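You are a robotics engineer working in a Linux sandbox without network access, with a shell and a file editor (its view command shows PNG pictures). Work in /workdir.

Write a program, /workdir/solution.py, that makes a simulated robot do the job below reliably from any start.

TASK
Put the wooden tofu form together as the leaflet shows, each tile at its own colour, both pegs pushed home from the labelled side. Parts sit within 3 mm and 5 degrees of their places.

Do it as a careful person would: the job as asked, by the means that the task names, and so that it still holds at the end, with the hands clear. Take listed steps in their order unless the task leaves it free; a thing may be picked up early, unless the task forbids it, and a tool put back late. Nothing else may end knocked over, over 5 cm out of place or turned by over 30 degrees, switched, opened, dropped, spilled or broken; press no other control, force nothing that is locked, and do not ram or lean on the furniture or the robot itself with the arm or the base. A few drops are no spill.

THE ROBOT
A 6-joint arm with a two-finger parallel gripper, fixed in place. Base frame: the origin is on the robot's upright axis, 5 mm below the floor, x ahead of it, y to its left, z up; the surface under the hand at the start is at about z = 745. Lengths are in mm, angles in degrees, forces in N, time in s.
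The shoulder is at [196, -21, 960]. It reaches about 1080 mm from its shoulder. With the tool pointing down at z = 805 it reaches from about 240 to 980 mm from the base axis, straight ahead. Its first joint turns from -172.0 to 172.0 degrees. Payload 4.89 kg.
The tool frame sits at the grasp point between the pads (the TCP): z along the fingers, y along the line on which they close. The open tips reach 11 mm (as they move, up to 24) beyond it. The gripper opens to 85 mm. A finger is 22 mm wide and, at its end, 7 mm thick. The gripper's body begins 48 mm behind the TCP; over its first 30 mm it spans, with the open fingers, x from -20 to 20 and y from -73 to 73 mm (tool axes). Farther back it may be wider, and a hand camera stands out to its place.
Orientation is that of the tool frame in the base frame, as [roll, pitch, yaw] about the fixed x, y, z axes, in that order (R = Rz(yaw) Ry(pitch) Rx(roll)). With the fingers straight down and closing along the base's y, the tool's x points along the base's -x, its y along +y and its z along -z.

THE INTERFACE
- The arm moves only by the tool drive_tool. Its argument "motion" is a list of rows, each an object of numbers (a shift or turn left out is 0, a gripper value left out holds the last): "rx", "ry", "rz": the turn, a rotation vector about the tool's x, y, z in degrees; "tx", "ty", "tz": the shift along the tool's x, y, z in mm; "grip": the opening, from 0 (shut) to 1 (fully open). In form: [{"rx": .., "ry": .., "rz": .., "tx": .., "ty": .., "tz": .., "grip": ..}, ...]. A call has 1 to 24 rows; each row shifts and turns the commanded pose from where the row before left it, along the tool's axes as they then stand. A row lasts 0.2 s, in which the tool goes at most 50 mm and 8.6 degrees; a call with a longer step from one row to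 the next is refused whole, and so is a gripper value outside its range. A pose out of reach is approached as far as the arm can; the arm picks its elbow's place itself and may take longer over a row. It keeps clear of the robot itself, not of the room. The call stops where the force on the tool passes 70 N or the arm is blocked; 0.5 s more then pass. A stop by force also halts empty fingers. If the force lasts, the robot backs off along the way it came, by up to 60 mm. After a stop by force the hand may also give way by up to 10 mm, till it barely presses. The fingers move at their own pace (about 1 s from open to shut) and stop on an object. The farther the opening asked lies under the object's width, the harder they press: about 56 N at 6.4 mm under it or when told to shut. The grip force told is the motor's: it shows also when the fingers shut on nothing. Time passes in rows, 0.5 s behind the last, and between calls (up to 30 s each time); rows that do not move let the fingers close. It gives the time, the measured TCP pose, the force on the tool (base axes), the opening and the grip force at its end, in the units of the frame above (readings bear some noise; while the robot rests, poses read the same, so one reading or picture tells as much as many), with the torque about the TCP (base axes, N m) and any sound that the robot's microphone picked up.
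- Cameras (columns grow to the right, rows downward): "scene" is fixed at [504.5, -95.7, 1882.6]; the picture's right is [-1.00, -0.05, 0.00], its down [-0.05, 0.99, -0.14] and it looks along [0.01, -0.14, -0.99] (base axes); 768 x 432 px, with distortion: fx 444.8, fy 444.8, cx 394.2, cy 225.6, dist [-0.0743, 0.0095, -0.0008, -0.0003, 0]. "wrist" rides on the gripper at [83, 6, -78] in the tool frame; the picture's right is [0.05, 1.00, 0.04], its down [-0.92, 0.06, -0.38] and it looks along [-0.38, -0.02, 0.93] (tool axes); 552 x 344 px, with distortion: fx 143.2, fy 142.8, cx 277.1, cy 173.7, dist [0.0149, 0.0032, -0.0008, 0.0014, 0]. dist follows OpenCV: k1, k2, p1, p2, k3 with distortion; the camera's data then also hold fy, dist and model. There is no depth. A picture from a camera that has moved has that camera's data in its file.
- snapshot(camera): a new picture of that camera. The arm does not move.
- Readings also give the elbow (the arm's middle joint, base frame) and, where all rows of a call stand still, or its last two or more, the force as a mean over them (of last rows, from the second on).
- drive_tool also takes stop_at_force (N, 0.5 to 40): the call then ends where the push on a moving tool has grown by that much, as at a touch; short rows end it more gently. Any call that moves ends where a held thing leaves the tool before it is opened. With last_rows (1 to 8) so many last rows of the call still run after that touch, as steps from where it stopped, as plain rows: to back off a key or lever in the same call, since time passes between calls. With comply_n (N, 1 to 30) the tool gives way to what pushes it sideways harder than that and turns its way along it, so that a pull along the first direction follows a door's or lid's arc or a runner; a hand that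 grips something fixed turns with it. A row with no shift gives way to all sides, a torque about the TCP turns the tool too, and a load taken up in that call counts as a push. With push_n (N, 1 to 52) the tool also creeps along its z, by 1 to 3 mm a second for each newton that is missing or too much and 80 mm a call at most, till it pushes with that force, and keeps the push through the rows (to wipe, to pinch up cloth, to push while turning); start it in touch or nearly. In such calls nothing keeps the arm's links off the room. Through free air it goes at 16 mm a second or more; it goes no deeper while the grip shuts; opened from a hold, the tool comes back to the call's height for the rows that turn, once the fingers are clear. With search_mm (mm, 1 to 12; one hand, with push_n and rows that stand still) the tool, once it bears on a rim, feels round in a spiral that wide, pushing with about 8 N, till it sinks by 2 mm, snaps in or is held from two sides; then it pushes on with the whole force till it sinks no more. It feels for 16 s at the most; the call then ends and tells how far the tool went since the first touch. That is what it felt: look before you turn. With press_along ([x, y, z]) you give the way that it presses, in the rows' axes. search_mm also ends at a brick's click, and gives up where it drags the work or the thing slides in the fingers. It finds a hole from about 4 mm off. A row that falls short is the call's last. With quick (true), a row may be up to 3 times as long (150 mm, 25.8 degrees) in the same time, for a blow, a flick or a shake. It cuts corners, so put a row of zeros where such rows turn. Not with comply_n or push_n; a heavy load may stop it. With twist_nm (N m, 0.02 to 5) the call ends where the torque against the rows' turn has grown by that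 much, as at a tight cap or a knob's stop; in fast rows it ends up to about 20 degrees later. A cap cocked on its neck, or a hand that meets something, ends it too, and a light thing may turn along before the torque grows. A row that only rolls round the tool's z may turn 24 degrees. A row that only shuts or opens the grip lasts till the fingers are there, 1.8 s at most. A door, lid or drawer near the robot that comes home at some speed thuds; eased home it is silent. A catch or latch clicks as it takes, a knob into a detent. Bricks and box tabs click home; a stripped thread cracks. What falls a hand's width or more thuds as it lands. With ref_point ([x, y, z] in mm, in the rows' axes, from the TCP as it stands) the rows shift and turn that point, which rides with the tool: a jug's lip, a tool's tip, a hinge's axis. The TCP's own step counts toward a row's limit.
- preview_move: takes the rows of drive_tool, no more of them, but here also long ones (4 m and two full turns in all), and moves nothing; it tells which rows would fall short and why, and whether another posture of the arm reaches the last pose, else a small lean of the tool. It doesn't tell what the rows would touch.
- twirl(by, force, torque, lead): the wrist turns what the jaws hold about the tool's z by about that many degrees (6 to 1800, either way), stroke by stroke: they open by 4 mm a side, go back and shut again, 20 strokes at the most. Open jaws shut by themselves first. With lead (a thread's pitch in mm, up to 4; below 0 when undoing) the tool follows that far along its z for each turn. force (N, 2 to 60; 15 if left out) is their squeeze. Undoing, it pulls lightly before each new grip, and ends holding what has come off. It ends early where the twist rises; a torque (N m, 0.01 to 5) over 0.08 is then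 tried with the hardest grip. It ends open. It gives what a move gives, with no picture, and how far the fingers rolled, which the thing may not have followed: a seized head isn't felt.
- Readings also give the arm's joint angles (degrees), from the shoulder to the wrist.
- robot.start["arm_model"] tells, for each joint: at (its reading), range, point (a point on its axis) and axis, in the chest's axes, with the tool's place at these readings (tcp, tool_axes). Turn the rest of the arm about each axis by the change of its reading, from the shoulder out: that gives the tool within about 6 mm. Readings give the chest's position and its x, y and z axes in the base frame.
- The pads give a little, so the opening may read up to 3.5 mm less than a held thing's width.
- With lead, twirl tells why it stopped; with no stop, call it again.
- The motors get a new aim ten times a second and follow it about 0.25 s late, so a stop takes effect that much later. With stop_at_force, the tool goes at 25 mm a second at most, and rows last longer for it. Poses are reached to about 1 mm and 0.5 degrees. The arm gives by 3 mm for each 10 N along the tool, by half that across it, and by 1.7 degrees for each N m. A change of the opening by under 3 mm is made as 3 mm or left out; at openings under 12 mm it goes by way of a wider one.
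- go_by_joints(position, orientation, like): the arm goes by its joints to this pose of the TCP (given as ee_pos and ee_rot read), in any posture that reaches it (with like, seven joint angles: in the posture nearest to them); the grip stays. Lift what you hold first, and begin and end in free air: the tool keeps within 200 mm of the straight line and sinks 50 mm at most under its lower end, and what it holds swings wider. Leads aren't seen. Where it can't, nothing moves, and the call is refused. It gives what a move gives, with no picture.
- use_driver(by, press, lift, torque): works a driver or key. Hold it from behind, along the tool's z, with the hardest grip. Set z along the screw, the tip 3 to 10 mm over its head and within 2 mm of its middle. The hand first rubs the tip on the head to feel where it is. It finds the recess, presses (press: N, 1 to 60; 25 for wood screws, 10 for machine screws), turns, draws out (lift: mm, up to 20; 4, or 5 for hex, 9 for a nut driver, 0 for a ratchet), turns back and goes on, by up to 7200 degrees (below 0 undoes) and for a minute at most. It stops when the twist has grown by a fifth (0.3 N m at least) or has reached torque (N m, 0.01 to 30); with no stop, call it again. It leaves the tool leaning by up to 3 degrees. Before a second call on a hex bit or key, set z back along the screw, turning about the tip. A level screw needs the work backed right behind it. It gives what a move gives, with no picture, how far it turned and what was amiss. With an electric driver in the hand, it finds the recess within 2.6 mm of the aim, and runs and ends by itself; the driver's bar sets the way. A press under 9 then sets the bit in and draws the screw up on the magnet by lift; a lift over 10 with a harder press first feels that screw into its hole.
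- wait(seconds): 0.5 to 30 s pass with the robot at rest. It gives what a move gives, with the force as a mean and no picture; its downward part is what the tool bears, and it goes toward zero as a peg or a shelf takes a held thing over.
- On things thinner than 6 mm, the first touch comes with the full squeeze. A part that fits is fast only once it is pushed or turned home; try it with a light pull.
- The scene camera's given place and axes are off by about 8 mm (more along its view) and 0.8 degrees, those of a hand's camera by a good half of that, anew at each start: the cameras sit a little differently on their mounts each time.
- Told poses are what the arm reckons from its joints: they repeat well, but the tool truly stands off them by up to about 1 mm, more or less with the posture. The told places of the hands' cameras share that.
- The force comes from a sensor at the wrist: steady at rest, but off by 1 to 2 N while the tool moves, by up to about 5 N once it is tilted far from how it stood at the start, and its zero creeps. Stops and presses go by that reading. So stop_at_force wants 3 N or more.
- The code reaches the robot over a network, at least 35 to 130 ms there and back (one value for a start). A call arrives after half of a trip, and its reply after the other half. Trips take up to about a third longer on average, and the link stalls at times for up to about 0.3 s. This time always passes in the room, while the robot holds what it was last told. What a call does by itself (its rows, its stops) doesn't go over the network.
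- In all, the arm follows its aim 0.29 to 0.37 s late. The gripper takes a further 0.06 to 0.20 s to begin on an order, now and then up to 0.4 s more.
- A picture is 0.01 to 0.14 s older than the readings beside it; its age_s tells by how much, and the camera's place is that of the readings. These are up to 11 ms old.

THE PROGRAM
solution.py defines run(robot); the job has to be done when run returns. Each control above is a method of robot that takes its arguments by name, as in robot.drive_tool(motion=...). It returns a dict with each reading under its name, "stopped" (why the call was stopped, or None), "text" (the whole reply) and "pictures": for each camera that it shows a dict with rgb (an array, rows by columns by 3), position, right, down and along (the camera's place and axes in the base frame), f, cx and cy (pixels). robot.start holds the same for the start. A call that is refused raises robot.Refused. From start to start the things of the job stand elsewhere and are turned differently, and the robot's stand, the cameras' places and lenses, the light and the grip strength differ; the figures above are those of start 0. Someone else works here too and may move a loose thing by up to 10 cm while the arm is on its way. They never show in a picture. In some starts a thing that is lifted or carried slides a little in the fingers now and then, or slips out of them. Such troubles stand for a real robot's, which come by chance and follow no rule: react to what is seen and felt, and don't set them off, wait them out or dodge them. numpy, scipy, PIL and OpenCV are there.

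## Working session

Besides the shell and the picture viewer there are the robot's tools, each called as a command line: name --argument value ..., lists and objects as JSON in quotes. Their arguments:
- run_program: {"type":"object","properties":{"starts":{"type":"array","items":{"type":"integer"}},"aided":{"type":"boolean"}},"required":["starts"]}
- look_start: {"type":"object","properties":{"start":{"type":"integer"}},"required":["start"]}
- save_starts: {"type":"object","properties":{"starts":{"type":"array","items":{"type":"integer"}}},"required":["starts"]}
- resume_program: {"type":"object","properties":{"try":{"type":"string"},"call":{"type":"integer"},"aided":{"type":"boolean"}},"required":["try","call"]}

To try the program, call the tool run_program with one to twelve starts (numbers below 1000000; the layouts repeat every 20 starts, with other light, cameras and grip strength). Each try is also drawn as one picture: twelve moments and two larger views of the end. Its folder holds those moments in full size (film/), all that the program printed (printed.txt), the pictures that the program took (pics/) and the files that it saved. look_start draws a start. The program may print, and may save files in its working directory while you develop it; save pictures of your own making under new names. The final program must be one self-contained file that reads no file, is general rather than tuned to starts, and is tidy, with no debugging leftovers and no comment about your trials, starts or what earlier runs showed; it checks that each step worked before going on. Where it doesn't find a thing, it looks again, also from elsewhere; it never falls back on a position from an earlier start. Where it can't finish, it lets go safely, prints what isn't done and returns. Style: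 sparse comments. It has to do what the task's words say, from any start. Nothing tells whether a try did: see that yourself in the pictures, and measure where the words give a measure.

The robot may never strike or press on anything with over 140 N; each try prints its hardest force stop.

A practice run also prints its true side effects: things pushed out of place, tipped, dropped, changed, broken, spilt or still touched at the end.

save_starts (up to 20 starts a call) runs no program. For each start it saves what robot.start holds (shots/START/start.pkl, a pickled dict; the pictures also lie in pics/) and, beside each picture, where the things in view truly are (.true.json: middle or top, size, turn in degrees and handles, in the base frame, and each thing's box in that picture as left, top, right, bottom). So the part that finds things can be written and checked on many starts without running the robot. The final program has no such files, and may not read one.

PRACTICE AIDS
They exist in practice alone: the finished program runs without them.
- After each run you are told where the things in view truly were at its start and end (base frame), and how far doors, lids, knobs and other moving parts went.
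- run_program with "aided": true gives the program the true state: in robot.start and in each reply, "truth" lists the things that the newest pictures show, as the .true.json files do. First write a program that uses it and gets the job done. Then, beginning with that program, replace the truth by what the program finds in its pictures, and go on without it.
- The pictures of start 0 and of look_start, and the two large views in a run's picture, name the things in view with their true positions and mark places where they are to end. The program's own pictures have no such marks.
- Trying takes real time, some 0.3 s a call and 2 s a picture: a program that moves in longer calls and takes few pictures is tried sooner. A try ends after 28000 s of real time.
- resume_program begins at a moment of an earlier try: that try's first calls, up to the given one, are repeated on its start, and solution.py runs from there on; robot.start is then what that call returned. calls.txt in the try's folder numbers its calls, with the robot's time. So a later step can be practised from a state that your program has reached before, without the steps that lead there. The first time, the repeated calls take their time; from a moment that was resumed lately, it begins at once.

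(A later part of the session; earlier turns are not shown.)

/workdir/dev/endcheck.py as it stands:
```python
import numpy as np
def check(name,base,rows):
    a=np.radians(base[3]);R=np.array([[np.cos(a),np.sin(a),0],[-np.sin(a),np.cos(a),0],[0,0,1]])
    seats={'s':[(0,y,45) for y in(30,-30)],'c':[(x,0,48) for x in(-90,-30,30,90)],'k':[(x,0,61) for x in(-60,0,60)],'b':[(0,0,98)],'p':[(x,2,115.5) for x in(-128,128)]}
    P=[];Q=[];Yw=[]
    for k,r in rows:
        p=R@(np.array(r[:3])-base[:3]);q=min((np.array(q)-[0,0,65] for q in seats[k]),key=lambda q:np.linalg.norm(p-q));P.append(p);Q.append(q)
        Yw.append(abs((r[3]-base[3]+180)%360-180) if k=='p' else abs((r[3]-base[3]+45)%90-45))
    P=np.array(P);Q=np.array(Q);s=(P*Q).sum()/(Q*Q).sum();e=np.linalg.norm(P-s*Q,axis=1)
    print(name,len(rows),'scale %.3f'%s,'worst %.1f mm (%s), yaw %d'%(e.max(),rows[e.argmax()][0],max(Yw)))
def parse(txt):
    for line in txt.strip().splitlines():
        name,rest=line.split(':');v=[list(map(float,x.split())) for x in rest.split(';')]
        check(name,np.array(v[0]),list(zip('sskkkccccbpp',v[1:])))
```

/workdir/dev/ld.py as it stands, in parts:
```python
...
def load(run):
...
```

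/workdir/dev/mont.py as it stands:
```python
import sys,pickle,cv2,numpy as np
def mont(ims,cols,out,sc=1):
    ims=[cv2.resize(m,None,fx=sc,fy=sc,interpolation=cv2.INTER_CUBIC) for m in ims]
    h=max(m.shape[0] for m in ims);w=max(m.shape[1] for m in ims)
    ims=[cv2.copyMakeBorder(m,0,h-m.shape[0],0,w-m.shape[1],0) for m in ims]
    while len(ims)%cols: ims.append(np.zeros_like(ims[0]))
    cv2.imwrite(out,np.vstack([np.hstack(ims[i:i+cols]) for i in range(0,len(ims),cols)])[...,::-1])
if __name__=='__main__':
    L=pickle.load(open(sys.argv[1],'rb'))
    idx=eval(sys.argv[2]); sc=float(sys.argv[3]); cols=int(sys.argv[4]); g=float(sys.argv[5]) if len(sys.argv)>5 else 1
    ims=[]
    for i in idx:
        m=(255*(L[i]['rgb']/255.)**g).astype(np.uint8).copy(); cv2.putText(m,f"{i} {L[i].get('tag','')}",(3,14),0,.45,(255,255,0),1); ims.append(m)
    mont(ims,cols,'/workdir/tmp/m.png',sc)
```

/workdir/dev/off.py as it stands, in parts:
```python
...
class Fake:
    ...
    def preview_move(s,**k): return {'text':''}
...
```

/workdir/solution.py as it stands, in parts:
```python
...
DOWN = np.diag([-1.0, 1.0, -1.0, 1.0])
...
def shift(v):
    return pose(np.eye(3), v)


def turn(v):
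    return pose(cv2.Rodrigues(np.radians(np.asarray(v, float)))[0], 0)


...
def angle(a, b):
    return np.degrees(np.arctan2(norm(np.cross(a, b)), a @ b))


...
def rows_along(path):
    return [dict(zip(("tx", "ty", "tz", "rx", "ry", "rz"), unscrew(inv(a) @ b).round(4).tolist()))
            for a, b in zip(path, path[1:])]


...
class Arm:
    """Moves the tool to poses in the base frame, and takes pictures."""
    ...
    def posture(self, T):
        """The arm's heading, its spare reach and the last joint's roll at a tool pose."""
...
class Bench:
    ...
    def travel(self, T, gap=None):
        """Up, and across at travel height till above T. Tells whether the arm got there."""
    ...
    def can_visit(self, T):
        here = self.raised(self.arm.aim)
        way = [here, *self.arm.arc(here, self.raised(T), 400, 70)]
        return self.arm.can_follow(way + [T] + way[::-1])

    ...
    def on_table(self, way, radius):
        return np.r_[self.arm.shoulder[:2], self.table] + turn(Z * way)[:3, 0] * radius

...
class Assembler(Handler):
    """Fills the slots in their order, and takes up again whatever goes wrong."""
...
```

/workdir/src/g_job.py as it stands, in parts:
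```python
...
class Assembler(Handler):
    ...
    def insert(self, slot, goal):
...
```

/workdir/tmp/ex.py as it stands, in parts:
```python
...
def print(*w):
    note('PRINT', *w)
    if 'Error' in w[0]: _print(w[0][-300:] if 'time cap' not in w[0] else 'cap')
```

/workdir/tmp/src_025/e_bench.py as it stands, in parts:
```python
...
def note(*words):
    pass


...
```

View /workdir/tmp/o.png

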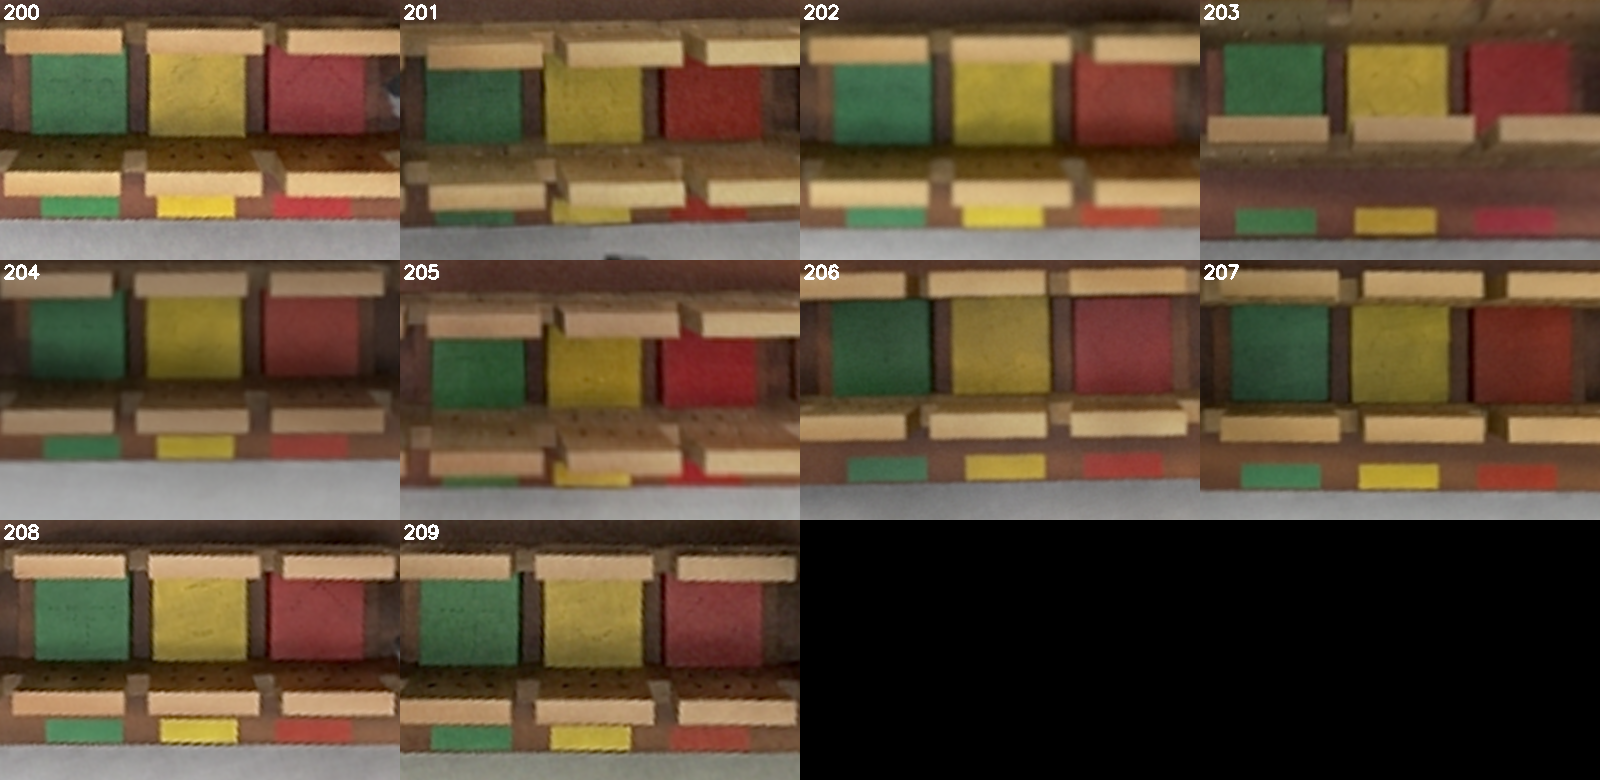

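View /workdir/tmp/m.png

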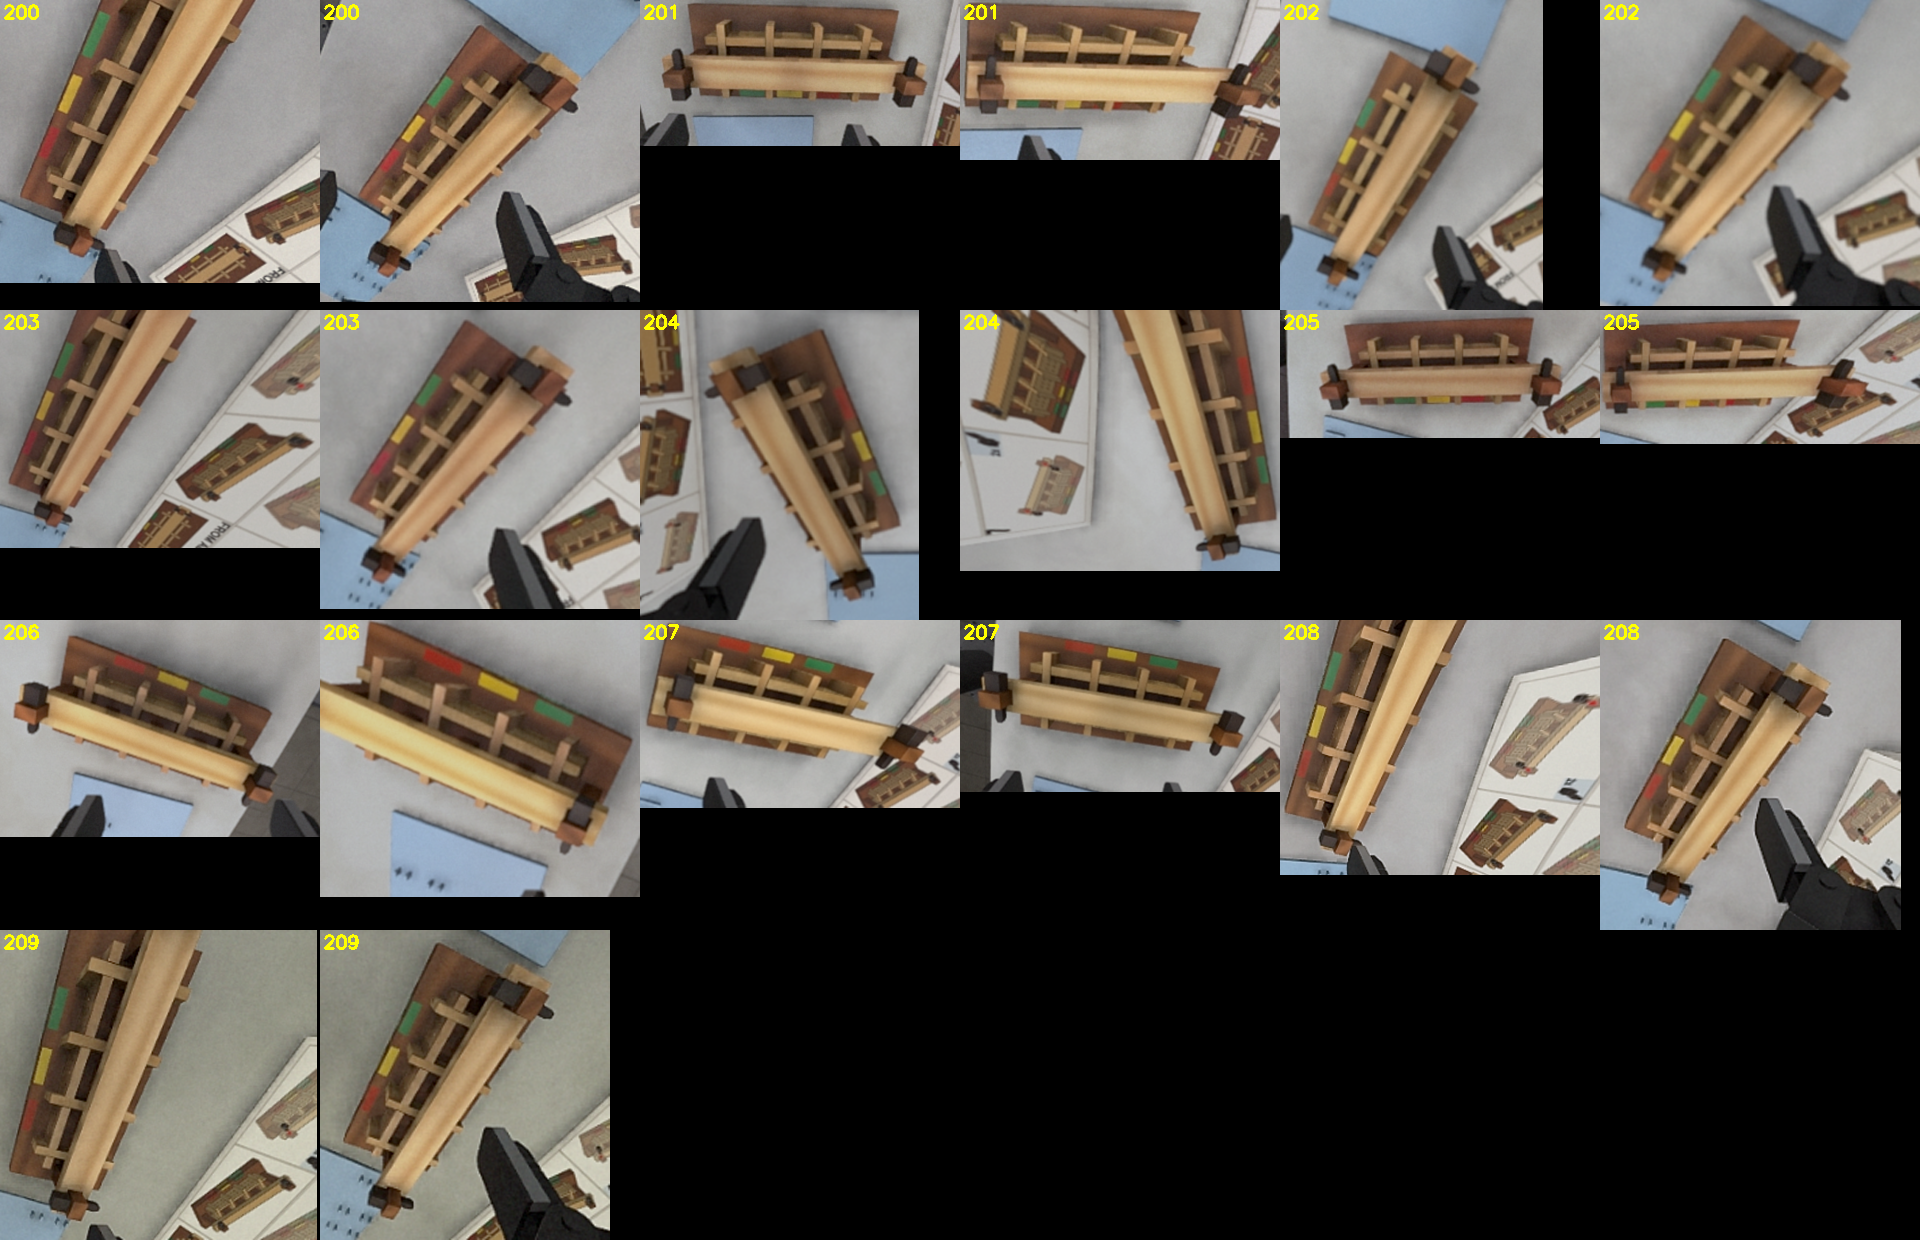

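```bash
cd /workdir && python3 - <<'E'
import sys,glob,cv2,numpy as np,os
sys.path.insert(0,'dev')
from mont import mont
C=[l.split() for l in open('runs/026_start207/calls.txt')]
t={int(c[0]):float(c[1]) for c in C}
import collections
print(sorted(collections.Counter(int(float(c[1])//20*20) for c in C if c[3]=='preview_move').items()))
P=sorted(glob.glob('runs/026_start207/pics/*_wrist.png'),key=lambda p:int(os.path.basename(p).split('_')[0]))
ims=[]
for p in P[1:]:
    n=int(os.path.basename(p).split('_')[0])-1
    if 190<t[n]<720:
        m=cv2.resize(cv2.imread(p)[...,::-1],(240,150),interpolation=cv2.INTER_AREA);m=(255*(m/255.)**.7).astype(np.uint8).copy();cv2.putText(m,f'{n+1} {t[n]:.0f}s',(3,14),0,.45,(255,255,0),1);ims.append(m)
print(len(ims));mont(ims,8,'tmp/o.png')
E
```

```text
[(80, 7), (140, 5), (200, 1), (220, 51), (240, 7), (260, 20), (280, 124), (320, 11), (340, 40), (380, 11), (400, 25), (440, 44), (460, 7), (500, 51), (560, 15), (640, 5), (720, 5), (800, 11), (880, 9), (940, 5), (960, 2), (1020, 5), (1080, 9), (1120, 5), (1140, 2), (1180, 3), (1200, 2), (1240, 3), (1260, 2), (1300, 5), (1320, 2), (1460, 5)]Traceback (most recent call last):
  File "<stdin>", line 12, in <module>
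KeyError: 1293
```

View /workdir/tmp/o.png

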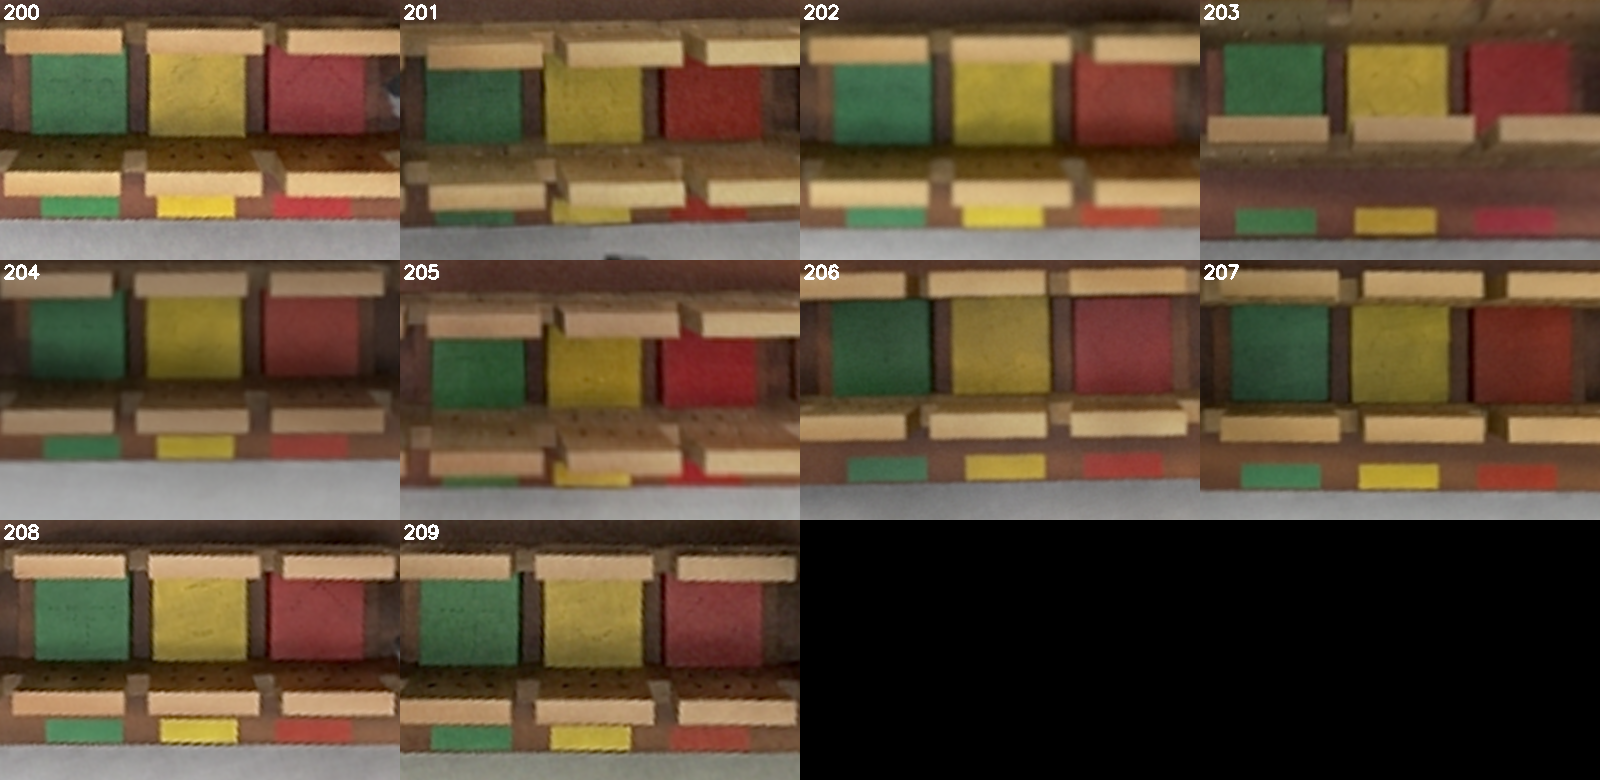

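```bash
cd /workdir && cat > dev/seq.py <<'E'
import sys,glob,cv2,numpy as np,os
sys.path.insert(0,'/workdir/dev')
from mont import mont
run='/workdir/runs/'+sys.argv[1];a,b=map(float,sys.argv[2:4]);W=int(sys.argv[4]) if len(sys.argv)>4 else 240
T=[float(l.split()[1]) for l in open(run+'/calls.txt') if 'snapshot' in l]
P=sorted(glob.glob(run+'/pics/*_wrist.png'),key=lambda p:int(os.path.basename(p).split('_')[0]))[1:]
ims=[]
for i,(p,t) in enumerate(zip(P,T)):
    if a<t<b:
        m=cv2.imread(p)[...,::-1];m=cv2.resize(m,(W,W*5//8),interpolation=cv2.INTER_AREA);m=(255*(m/255.)**.7).astype(np.uint8).copy();cv2.putText(m,f'{i} {t:.0f}s',(3,14),0,.45,(255,255,0),1);ims.append(m)
print(len(P),len(T),len(ims));mont(ims,1920//W,'/workdir/tmp/o.png')
E
python3 dev/seq.py 026_start207 190 640
```

```text
171 171 38
```

View /workdir/tmp/o.png

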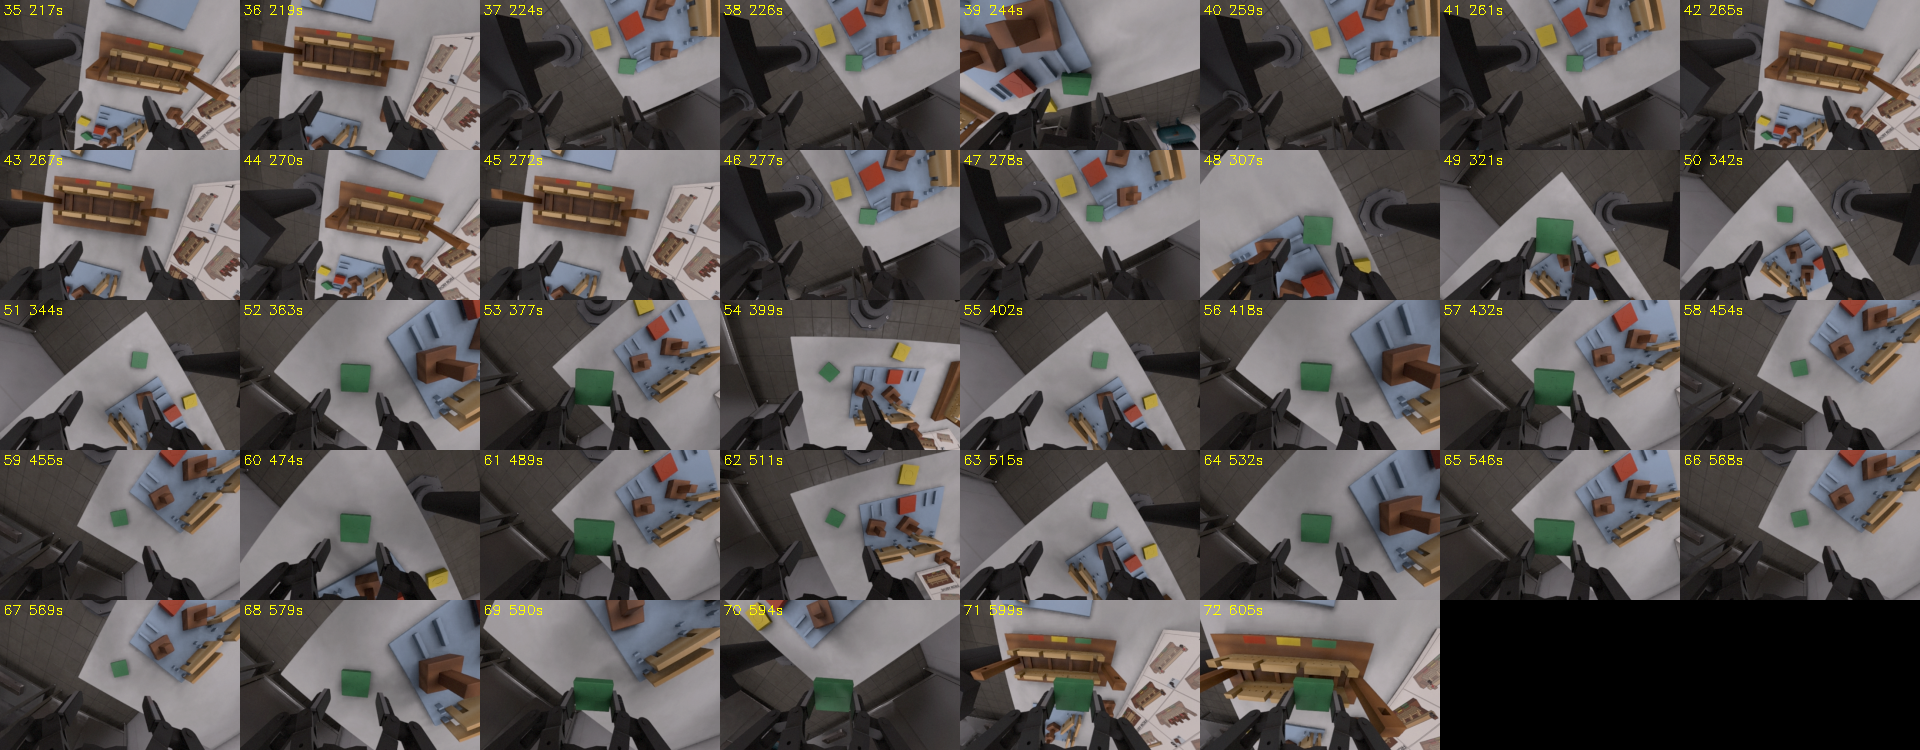

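```bash
cd /workdir; cat dev/build.sh tmp/ex.py; sh dev/build.sh dev; cat >> solution.py <<'E'

def _can_follow(self, path):
    try:
        t = self.robot.preview_move(motion=rows_along([self.aim] + path))["text"]
    except self.robot.Refused as e:
        note("  REFUSED", str(e)[:100]); return True
    if "short by" in t:
        T = path[len(path) // 2]
        note("  PV", len(path), T[:3, 3].round(), np.round(self.posture(T)), angle(T[:3, 2], -Z), np.round(self.reply["joint angles"]), t[:420])
    return "short by" not in t
Arm.can_follow = _can_follow
_work = Assembler.work_on
def _w(self, slot):
    if self.slots[2].filled or self.arm.reply['clock'] > 520: slot.tries = 99; return
    _work(self, slot)
Assembler.work_on = _w
E
```

```text
cd /workdir; cat src/*.py > solution.py; [ "$1" = dev ] && cat dev/hook.py >> solution.py; python3 -c "import solution"; rm -rf __pycache__

def _extra(self): self.shaken = True; self.lost = self.base.centre
_work = Assembler.work_on
_t0 = []
def _w(self, slot):
    _t0.append(self.arm.reply['clock'])
    if _t0[-1] - _t0[0] > 900 or sum(s.filled for s in self.slots) >= STOP: raise RuntimeError('time cap')
    return _work(self, slot)
Assembler.work_on = _w
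def print(*w):
    note('PRINT', *w)
    if 'Error' in w[0]: _print(w[0][-300:] if 'time cap' not in w[0] else 'cap')
```

run_program --starts '[207]' --aided true

```text
start 207: the program ran to its end; ended at 472 s after 451 calls; force stops 0; side effects: none; picture: runs/027_start207/film.png
truly, at the start (base frame, mm): mould base middle [487.0, -411.0, 807.0], turned 130.0 degrees; mould side middle [750.0, -275.0, 773.0], turned 35.0 degrees; mould side middle [720.0, -232.0, 773.0], turned 35.0 degrees; green pattern tile middle [28.0, -544.0, 749.0], turned -90.0 degrees; press block middle [467.0, -672.0, 768.0], turned -141.0 degrees; yellow pattern tile middle [108.0, -457.0, 744.0], turned 17.0 degrees; press block middle [186.0, -594.0, 777.0], turned 172.0 degrees; red pattern tile middle [140.0, -535.0, 761.0], turned -148.0 degrees; press block middle [82.0, -635.0, 777.0], turned 10.0 degrees; cross board middle [301.0, -655.0, 770.0], turned 32.0 degrees; cross board middle [276.0, -615.0, 770.0], turned -172.0 degrees; cross board middle [176.0, -733.0, 770.0], turned 32.0 degrees; cross board middle [176.0, -700.0, 770.0], turned 30.0 degrees; press bar middle [684.0, -180.0, 755.0], turned -158.0 degrees; locking peg middle [761.0, -37.0, 756.0], turned 37.0 degrees; locking peg middle [622.0, -138.0, 756.0], turned -71.0 degrees
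truly, at the end (base frame, mm): mould base middle [487.0, -411.0, 807.0], turned 130.0 degrees; mould side middle [462.0, -432.0, 785.0], turned -50.0 degrees; mould side middle [510.0, -391.0, 785.0], turned -50.0 degrees; green pattern tile middle [527.0, -461.0, 765.0], turned 130.0 degrees; press block middle [467.0, -672.0, 768.0], turned -141.0 degrees; press block middle [186.0, -594.0, 777.0], turned 172.0 degrees; press block middle [82.0, -635.0, 777.0], turned 10.0 degrees; cross board middle [301.0, -655.0, 770.0], turned 32.0 degrees; cross board middle [276.0, -615.0, 770.0], turned -172.0 degrees; cross board middle [176.0, -733.0, 770.0], turned 32.0 degrees; cross board middle [176.0, -700.0, 770.0], turned 30.0 degrees; press bar middle [684.0, -180.0, 755.0], turned -158.0 degrees; locking peg middle [761.0, -37.0, 756.0], turned 37.0 degrees; locking peg middle [622.0, -138.0, 756.0], turned -71.0 degrees; mould leaflet middle [640.0, -757.0, 871.0], turned -146.0 degrees; mould tile board middle [186.0, -609.0, 749.0], turned -148.0 degrees
green tile: the fingers met something beside it
Not in place: red tile, yellow tile, cross board, cross board, cross board, cross board, press block, press block, press block, press bar, locking peg, locking peg
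filled 3 real 428 cpu 38
```

```bash
cd /workdir && cp tmp/solution_026.py solution.py; grep -v "PV\|preview ref\|aligned\|feel\| base \|merits" runs/027_start207/notes.txt | sed -n '/green tile/,$p' | cut -c1-220 | head -50; grep -c PV runs/027_start207/notes.txt; grep PV runs/027_start207/notes.txt | awk 'NR%12==1' | cut -c1-520
```

```text
212s p36 green tile
218s p38   seen 1.00 [ 0. -0. 1.] 10.25 1.01 [vs truth [0.48 1.02 1.87] y0.6 t10/9]
218s p38   detour 1.57 67.14 [ 0. -16.78 21.74 -119.27 119.27 15.7 ] [(7.0), (15.0)] [0. 0. 1.] [ -54.29 -649.91 739.66]
236s p39   pre-grasp 0.96 [vs truth [-0.07 0.05 0.17] y0.4 t8/9]
240s p39   at grasp [-0.84 -0.07 -2.87 -0.01 -0.03 -0.31]
240s p39   gap 67.20 51.14 0.30 [ 0.3 -0.9 0.6]
244s p39 PRINT green tile: the fingers met something beside it
244s p39 green tile
253s p41   seen 0.98 [ 0. -0. 1.] 9.86 1.49 [vs truth [0.44 0.66 2. ] y0.2 t10/9]
260s p43   inspect 0.95 [-0.18 -0.2 0.28 -0.29 0.07 -0.04] [vs truth [0.31 0.2 0.73] y-0.3 t0/0]
264s p45   inspect 0.95 [ 0.21 0.38 0.18 0.07 0.11 -0.01] [vs truth [ 0.4 -0.23 0.61] y-0.3 t0/0]
264s p45 green tile
270s p47   seen 0.98 [ 0. -0. 1.] 7.85 1.82 [vs truth [0.42 0.48 1.67] y0.0 t8/9]
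270s p47   detour 1.86 67.14 [ 16.78 0. 21.74 -0. -165. -0. ] [(13.0), (15.0)] [0. 0. 1.] [ -54.3 -649.91 739.66]
294s p48   pre-grasp 0.99 [vs truth [0.27 0.59 1.28] y-0.2 t8/9]
299s p48   at grasp [ 0.01 0.32 -1.52 0.07 -0.22 0.12]
300s p48   gap 51.30 51.14 50.00 [ 1.24 -2.79 8.74]
308s p49   held 0.11 0.60 0.82 [-0.75 0.16 2.02 0.01 0.27]
320s p49   put down 0.11 [-0. 0. 1.] 0.23 [-0.3 -2. 0.3]
324s p49 green tile
331s p51   seen 0.95 [-0. -0. 1.] 8.20 -3.06 [vs truth [-0.32 -0.11 0.78] y-0.0 t8/0]
331s p51   detour 1.73 67.14 [ 0. -16.78 21.74 -119.27 -119.27 -15.7 ] [(7.0), (15.0)] [0. 0. 1.] [ -54.3 -649.91 739.66]
350s p52   pre-grasp 1.00 [vs truth [-0.04 -0.3 0.36] y0.0 t0/0]
354s p52   at grasp [ 0.69 0.25 0.26 -0. 0. 0.01]
356s p52   gap 51.30 51.14 48.50 [ 0.79 -1.55 2.05]
364s p53   held 0.16 0.84 0.84 [ 0.44 0.15 0. 0. -0.02]
376s p53   put down 0.30 [ 0. -0. 1.] 0.10 [ 0.1 -2. 0.7]
380s p53 green tile
387s p55   seen 0.99 [-0. 0. 1.] 6.86 0.17 [vs truth [0.67 0.38 4.51] y-0.4 t7/0]
387s p55   plan 2.21 67.14 [ 0. 0. 22.04] 0.00
400s p56   pre-grasp 1.00 [vs truth [-0.64 -0.42 0.65] y-0.2 t0/0]
405s p56   at grasp [ 0.59 0.12 1.17 0.1 0.1 -0.08]
406s p56   gap 51.30 51.14 47.70 [ 1.05 -1.25 0.49]
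411s p57   held 0.16 0.74 0.74 [-0.09 0.17 0. 0. -0.07]
411s p57   relief 11.34 11.34
417s p58   held 0.16 0.78 0.78 [ 0.08 0.05 0. 0. -0.02]
422s p59   held 0.16 0.78 0.78 [ 0.22 -0.09 0. 0. -0.07]
445s p59   seated [-0.68 -0.02 0.45] [-0.68 -0.02 0.45] [ 0.6 -1.6 1.3]
462s p59   slid [0.13 1.45 0.57]
470s p61   inspect 0.97 [-0.62 1.2 -0.53 0.05 1.12 -0.22] [vs truth [-0.47 -0.14 -0.04] y-0.5 t1/0]
472s p61 PRINT Not in place: red tile, yellow tile, cross board, cross board, cross board, cross board, press block, press block, press block, press bar, locking peg, locking peg
167
212s p36   PV 9 [ 27. -542. 764.] [-111. 421. 111.] 8.84 [-68. 26. 0. 90. 110. 74. 68.] would fall short: row 5, 6 (row 5: the arm would meet the robot's body; short by 89.0 mm and 0.0 degrees; another posture of the arm reaches the last pose)
218s p38   PV 7 [ -54. -650. 768.] [-109. 66. 7.] 45.00 [-115. 6. 0. 117. 121. 84. 70.] would fall short: row 2, 3, 4, 5, 6, 7 (row 2: the arm would meet the robot's body; short by 58.0 mm and 31.0 degrees; another posture of the arm reaches the last pose)
218s p38   PV 7 [ 27. -532. 765.] [-111. 439. -159.] 10.25 [-115. 6. 0. 117. 121. 84. 70.] would fall short: row 4, 5 (row 4: the arm would meet the robot's body; short by 77.0 mm and 0.0 degrees; another posture of the arm reaches the last pose)
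218s p38   PV 5 [ 38. -540. 767.] [-113. 428. -66.] 14.68 [-115. 6. 0. 117. 121. 84. 70.] would fall short: row 3, 4 (row 3: the arm would meet the robot's body; short by 98.0 mm and 0.0 degrees; another posture of the arm reaches the last pose)
244s p39   PV 9 [ 27. -542. 765.] [-111. 419. 21.] 8.42 [-108. 29. 0. 108. 128. 89. 161.] would fall short: row 5, 6 (row 5: the arm would meet the robot's body; short by 90.0 mm and 0.0 degrees; another posture of the arm reaches the last pose)
264s p45   PV 7 [ 28. -541. 766.] [-111. 430. 20.] 9.86 [-68. 26. 0. 90. 110. 74. 68.] would fall short: row 4, 5 (row 4: the arm would meet the robot's body; short by 79.0 mm and 0.0 degrees; another posture of the arm reaches the last pose)
270s p47   PV 9 [ -54. -650. 768.] [-127. 374. 65.] 45.00 [-114. 6. 0. 117. 121. 84. 70.] would fall short: row 2, 3, 4, 5, 6, 7, 8, 9 (row 2: the arm would meet the robot's body; short by 57.0 mm and 45.0 degrees; another posture of the arm reaches the last pose)
270s p47   PV 5 [ 40. -542. 767.] [-109. 418. -71.] 7.85 [-114. 6. 0. 117. 121. 84. 70.] would fall short: row 3, 4 (row 3: the arm would meet the robot's body; short by 67.0 mm and 0.0 degrees; another posture of the arm reaches the last pose)
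270s p47   PV 7 [ -54. -646. 761.] [-113. 336. 13.] 15.00 [-114. 6. 0. 117. 121. 84. 70.] would fall short: row 3, 4, 5, 6 (row 3: the arm would meet the robot's body; short by 85.0 mm and 44.0 degrees; another posture of the arm reaches the last pose)
270s p47   PV 7 [ 27. -525. 764.] [-114. 494. 21.] 22.05 [-114. 6. 0. 117. 121. 84. 70.] would fall short: row 3, 4, 5, 6 (row 3: the arm would meet the robot's body; short by 5.0 mm and 13.0 degrees; another posture of the arm reaches the last pose)
324s p49   PV 7 [ -55. -651. 760.] [-112. 268. 12.] 0.23 [-104. 39. 0. 94. 134. 105. -94.] would fall short: row 3, 5, 6 (row 3: the arm would meet the robot's body; short by 3.0 mm and 10.0 degrees; another posture of the arm reaches the last pose)
331s p51   PV 5 [ -56. -647. 763.] [-112. 306. 103.] 8.20 [-100. 38. 0. 74. 112. 107. -92.] would fall short: row 2, 3, 4 (row 2: the arm would meet the robot's body; short by 18.0 mm and 3.0 degrees; another posture of the arm reaches the last pose)
331s p51   PV 5 [ -54. -650. 768.] [-126. 240. 124.] 45.00 [-100. 38. 0. 74. 112. 107. -92.] would fall short: row 2, 3, 4, 5 (row 2: the arm would meet the robot's body; short by 51.0 mm and 33.0 degrees; another posture of the arm reaches the last pose)
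331s p51   PV 13 [ -58. -663. 763.] [-113. 320. -167.] 15.70 [-100. 38. 0. 74. 112. 107. -92.] would fall short: row 6, 7, 8, 9, 10, 11, 12, 13 (row 6: the arm would meet the robot's body; short by 17.0 mm and 53.0 degrees; another posture of the arm reaches the last pose)
```

```bash
cd /workdir; cat dev/off.py; python3 - <<'E'
import pickle,glob,json,numpy as np
out=[]
def ext(tr,sh):
    h=[(np.degrees(np.arctan2(t['centre'][1]-sh[1],t['centre'][0]-sh[0])),np.hypot(t['centre'][1]-sh[1],t['centre'][0]-sh[0]),t['name']) for t in tr if 'leaflet' not in t['name'] and 'e board' not in t['name'] and 'r board' not in t['name']]
    return min(h),max(h)
for r in glob.glob('shots/*/start.pkl'):
    d=pickle.load(open(r,'rb'));sh=np.array(d['arm_model']['point'][0])+d['chest position']
    tr=json.load(open(r.replace('start.pkl','pics/000_scene.true.json')))
    tr=tr if isinstance(tr,list) else tr['things']
    a,b=ext(tr,sh);out.append((round(a[0]),round(a[1]),round(b[0]),r.split('/')[1],tuple(sh[:2].round().astype(int).tolist())))
for r in glob.glob('runs/02[45]*/log.pkl'):
    d=pickle.load(open(r,'rb'));tr=[t for l in d['log'][:23] for t in l['truth'] or []]
    a,b=ext(tr,[196,-21]);out.append((round(a[0]),round(a[1]),round(b[0]),r.split('/')[1][-3:]))
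print(sorted(out))
E
```

```text
exec(open('/workdir/dev/ld.py').read().split("if __name__")[0])
class Fake:
    class Refused(Exception): pass
    def preview_move(s,**k): return {'text':''}
def offline(run,i):
    r=Fake();r.start=pickle.load(open(f"/workdir/shots/{int(run.split('start')[1])%40}/start.pkl",'rb'))
    self=Assembler(r);d=pickle.load(open(f'/workdir/runs/{run}/log.pkl','rb'));l=d['log'][i]
    L=self.arm.lens;L.fix,L.white,L.hue=l['fix'],l['white'],l['hue'];sc=l['bodies'][0][3]
    self.shapes={k:Shape(k,sc) for k in DRAWINGS}
    B=[Body(self.shapes[k],T,c) for k,c,T,_ in l['bodies']]
    self.base=B[0];self.table=self.base.foot;self.slots=make_slots(self.shapes,TILE_COLOURS)
    for s,f in zip(self.slots,l['filled']): s.filled=f
    self.loose=B[1+sum(l['filled']):]
    for b,s in zip(self.loose,l['scores']): b.score=s
    self.ground=Ground.__new__(Ground);vars(self.ground).update(d['ground']);self.arm.aim=self.arm.tool=l['tool']
    return self
[(-108, 549, -2, '107'), (-107, 460, 11, '119'), (-107, 620, -9, '108'), (-105, 442, 10, '117'), (-100, 521, 11, '104'), (-98, 526, 8, '101'), (-98, 542, 18, '114'), (-97, 389, 26, '115'), (-95, 614, -9, '28', (60, 0)), (-95, 614, -9, '8', (60, 0)), (-93, 545, -3, '27', (60, 0)), (-93, 545, -3, '7', (60, 0)), (-92, 507, 3, '109'), (-91, 455, 15, '100'), (-90, 461, 7, '19', (60, 0)), (-90, 461, 7, '39', (60, 0)), (-90, 499, 7, '113'), (-90, 549, 8, '111'), (-87, 439, 14, '112'), (-87, 450, 6, '17', (60, 0)), (-87, 450, 6, '37', (60, 0)), (-86, 325, 35, '105'), (-85, 536, 7, '24', (60, 0)), (-85, 536, 7, '4', (60, 0)), (-84, 467, 10, '110'), (-84, 560, 12, '14', (60, 0)), (-84, 560, 12, '34', (60, 0)), (-83, 450, 8, '116'), (-83, 472, 16, '103'), (-83, 546, 4, '1', (60, 0)), (-83, 546, 4, '21', (60, 0)), (-82,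 532, 14, '102'), (-78, 417, 20, '15', (60, 0)), (-78, 417, 20, '35', (60, 0)), (-77, 541, 1, '29', (60, 0)), (-77, 541, 1, '9', (60, 0)), (-77, 585, 5, '11', (60, 0)), (-77, 585, 5, '31', (60, 0)), (-76, 373, 38, '118'), (-75, 494, 11, '0', (60, 0)), (-75, 494, 11, '20', (60, 0)), (-75, 538, 4, '13', (60, 0)), (-75, 538, 4, '33', (60, 0)), (-71, 486, 10, '12', (60, 0)), (-71, 486, 11, '32', (60, 0)), (-70, 519, 6, '10', (60, 0)), (-70, 519, 6, '30', (60, 0)), (-69, 527, 11, '23', (60, 0)), (-69, 527, 11, '3', (60, 0)), (-69, 586, 11, '2', (60, 0)), (-69, 586, 11, '22', (60, 0)), (-67, 506, 5, '16', (60, 0)), (-67, 506, 5, '36', (60, 0)), (-65, 379, 27, '25', (60, 0)), (-65, 379, 27, '5', (60, 0)), (-60, 498, 24, '106'), (-59, 445, 29, '18', (60, 0)), (-59, 445, 29, '38', (60, 0)), (-49, 594, 18, '26', (60, 0)), (-49, 594, 18, '6', (60, 0))]
```

```bash
cd /workdir && sh dev/build.sh; cat >> solution.py <<'E'

def run(robot):
    job = Assembler(robot); arm = job.arm; job.table = 740
    job.travel(shift(job.on_table(-50, 600)) @ turn(Z * -50) @ DOWN)
    out = []
    for lean in (0, 25, 50):
        out.append(f'lean {lean}')
        for r in (380, 450, 550, 650, 750, 850):
            row = ''
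            for way in list(range(-130, -75, 5)) + list(range(40, 110, 15)):
                T = shift(job.on_table(way, r) + Z * 25) @ turn(Z * way) @ turn(X * lean * np.sign(way)) @ DOWN
                row += f"{arm.posture(T)[0]:5.0f}{'+' if job.can_visit(T) else '.'}"
            out.append(f'{r} {row}')
    open('probe.txt', 'w').write('\n'.join(out))
E
```

```text
(no output)
```

resume_program --try "027_start207" --call 2 --aided true

```text
start 207: the program ran to its end; ended at 27 s after 289 calls; force stops 0; side effects: none; picture: runs/028_start207/film.png
truly, at the start (base frame, mm): mould base middle [487.0, -411.0, 807.0], turned 130.0 degrees; mould side middle [750.0, -275.0, 773.0], turned 35.0 degrees; mould side middle [720.0, -232.0, 773.0], turned 35.0 degrees; green pattern tile middle [28.0, -544.0, 749.0], turned -90.0 degrees; press block middle [467.0, -672.0, 768.0], turned -141.0 degrees; yellow pattern tile middle [108.0, -457.0, 744.0], turned 17.0 degrees; press block middle [186.0, -594.0, 777.0], turned 172.0 degrees; red pattern tile middle [140.0, -535.0, 761.0], turned -148.0 degrees; press block middle [82.0, -635.0, 777.0], turned 10.0 degrees; cross board middle [301.0, -655.0, 770.0], turned 32.0 degrees; cross board middle [276.0, -615.0, 770.0], turned -172.0 degrees; cross board middle [176.0, -733.0, 770.0], turned 32.0 degrees; cross board middle [176.0, -700.0, 770.0], turned 30.0 degrees; press bar middle [684.0, -180.0, 755.0], turned -158.0 degrees; locking peg middle [761.0, -37.0, 756.0], turned 37.0 degrees; locking peg middle [622.0, -138.0, 756.0], turned -71.0 degrees
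truly, at the end (base frame, mm): mould base middle [487.0, -411.0, 807.0], turned 130.0 degrees; mould side middle [750.0, -275.0, 773.0], turned 35.0 degrees; mould side middle [720.0, -232.0, 773.0], turned 35.0 degrees; green pattern tile middle [28.0, -544.0, 749.0], turned -90.0 degrees; press block middle [467.0, -672.0, 768.0], turned -141.0 degrees; yellow pattern tile middle [108.0, -457.0, 744.0], turned 17.0 degrees; press block middle [186.0, -594.0, 777.0], turned 172.0 degrees; red pattern tile middle [140.0, -535.0, 761.0], turned -148.0 degrees; press block middle [82.0, -635.0, 777.0], turned 10.0 degrees; cross board middle [301.0, -655.0, 770.0], turned 32.0 degrees; cross board middle [276.0, -615.0, 770.0], turned -172.0 degrees; cross board middle [176.0, -733.0, 770.0], turned 32.0 degrees; cross board middle [176.0, -700.0, 770.0], turned 30.0 degrees; press bar middle [684.0, -180.0, 755.0], turned -158.0 degrees; locking peg middle [761.0, -37.0, 756.0], turned 37.0 degrees; locking peg middle [622.0, -138.0, 756.0], turned -71.0 degrees
```

```bash
cd /workdir && cp tmp/solution_026.py solution.py; cat runs/028_start207/probe.txt; echo; python3 -c "
import pickle;d=pickle.load(open('shots/7/start.pkl','rb'));print(d['arm_model'])"
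```

```text
lean 0
380  -151. -146. -141. -136. -131. -126. -121. -116. -111. -106+ -101+   19+   34+   49+   64.   79.
450  -147. -142. -137. -132. -127. -122. -117. -112. -107+ -102+  -97+   23+   38+   53+   68.   83.
550  -144. -139. -134. -129. -124. -119. -114. -109. -104+  -99+  -94+   26+   41+   56+   71.   86.
650  -142. -137. -132. -127. -122. -117. -112. -107+ -102+  -97+  -92+   28+   43+   58+   73+   88.
750  -140. -135. -130. -125. -120. -115. -110+ -105+ -100+  -95+  -90+   30+   45+   60+   75+   90.
850  -139. -134. -129. -124. -119+ -114+ -109+ -104+  -99+  -94+  -89+   31+   46+   61+   76+   91.
lean 25
380  -135. -130. -125. -120. -115. -110. -105+ -100+  -95+  -90+  -85+    5+   20+   35+   50.   65.
450  -134. -129. -124. -119. -114. -109. -104+  -99+  -94+  -89+  -84+   10+   25+   40+   55+   70.
550  -133. -128. -123. -118. -113. -108+ -103+  -98+  -93+  -88+  -83+   16+   31+   46+   61+   76.
650  -133. -128. -123. -118. -113. -108+ -103+  -98+  -93+  -88+  -83+   19+   34+   49+   64+   79.
750  -132. -127. -122. -117. -112+ -107+ -102+  -97+  -92+  -87+  -82+   22+   37+   52+   67+   82.
850  -132. -127. -122. -117+ -112+ -107+ -102+  -97+  -92+  -87+  -82+   24+   39+   54+   69+   84.
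lean 50
380  -122. -117. -112. -107+ -102+  -97+  -92+  -87+  -82+  -77+  -72+   -4+   11+   26+   41+   56.
450  -124. -119. -114. -109. -104+  -99+  -94+  -89+  -84+  -79+  -74+    2+   17+   32+   47+   62.
550  -125. -120. -115. -110. -105+ -100+  -95+  -90+  -85+  -80+  -75+    8+   23+   38+   53+   68.
650  -126. -121. -116. -111+ -106+ -101+  -96+  -91+  -86+  -81+  -76+   13+   28+   43+   58+   73+
750  -126. -121. -116+ -111+ -106+ -101+  -96+  -91+  -86+  -81+  -76+   16+   31+   46+   61+   76+
850  -127. -122+ -117+ -112+ -107+ -102+  -97+  -92+  -87+  -82+  -77+   19+   34+   49+   64+   79+
{'at': [-69.28, 9.93, 0.0, 98.83, 108.81, 89.98, -69.28], 'range': [[-170.0, 170.0], [-95.0, 112.0], [0.0, 0.0], [2.0, 164.0], [-66.0, 273.0], [-170.0, 170.0], [-175.0, 175.0]], 'point': [[60.0, 0.0, 0.0], [189.1, 48.8, 0.0], [189.1, 48.8, 0.0], [92.5, -66.1, 418.6], [223.8, -413.2, 292.6], [342.6, -368.3, 292.6], [378.0, -461.9, 192.7]], 'axis': [[0.0, 0.0, 1.0], [0.9353, 0.3538, 0.0], [0.0, 0.0, 0.0], [0.9353, 0.3538, 0.0], [-0.9353, -0.3538, 0.0], [-0.3538, 0.9353, -0.001], [0.0007, -0.0008, -1.0]], 'slides': [False, False, False, False, False, False, False], 'tcp': [378.1, -462.0, 50.7], 'tool_axes': [[-1.0, 0.0, -0.0007], [0.0, 1.0, -0.0008], [0.0007, -0.0008, -1.0]]}
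```

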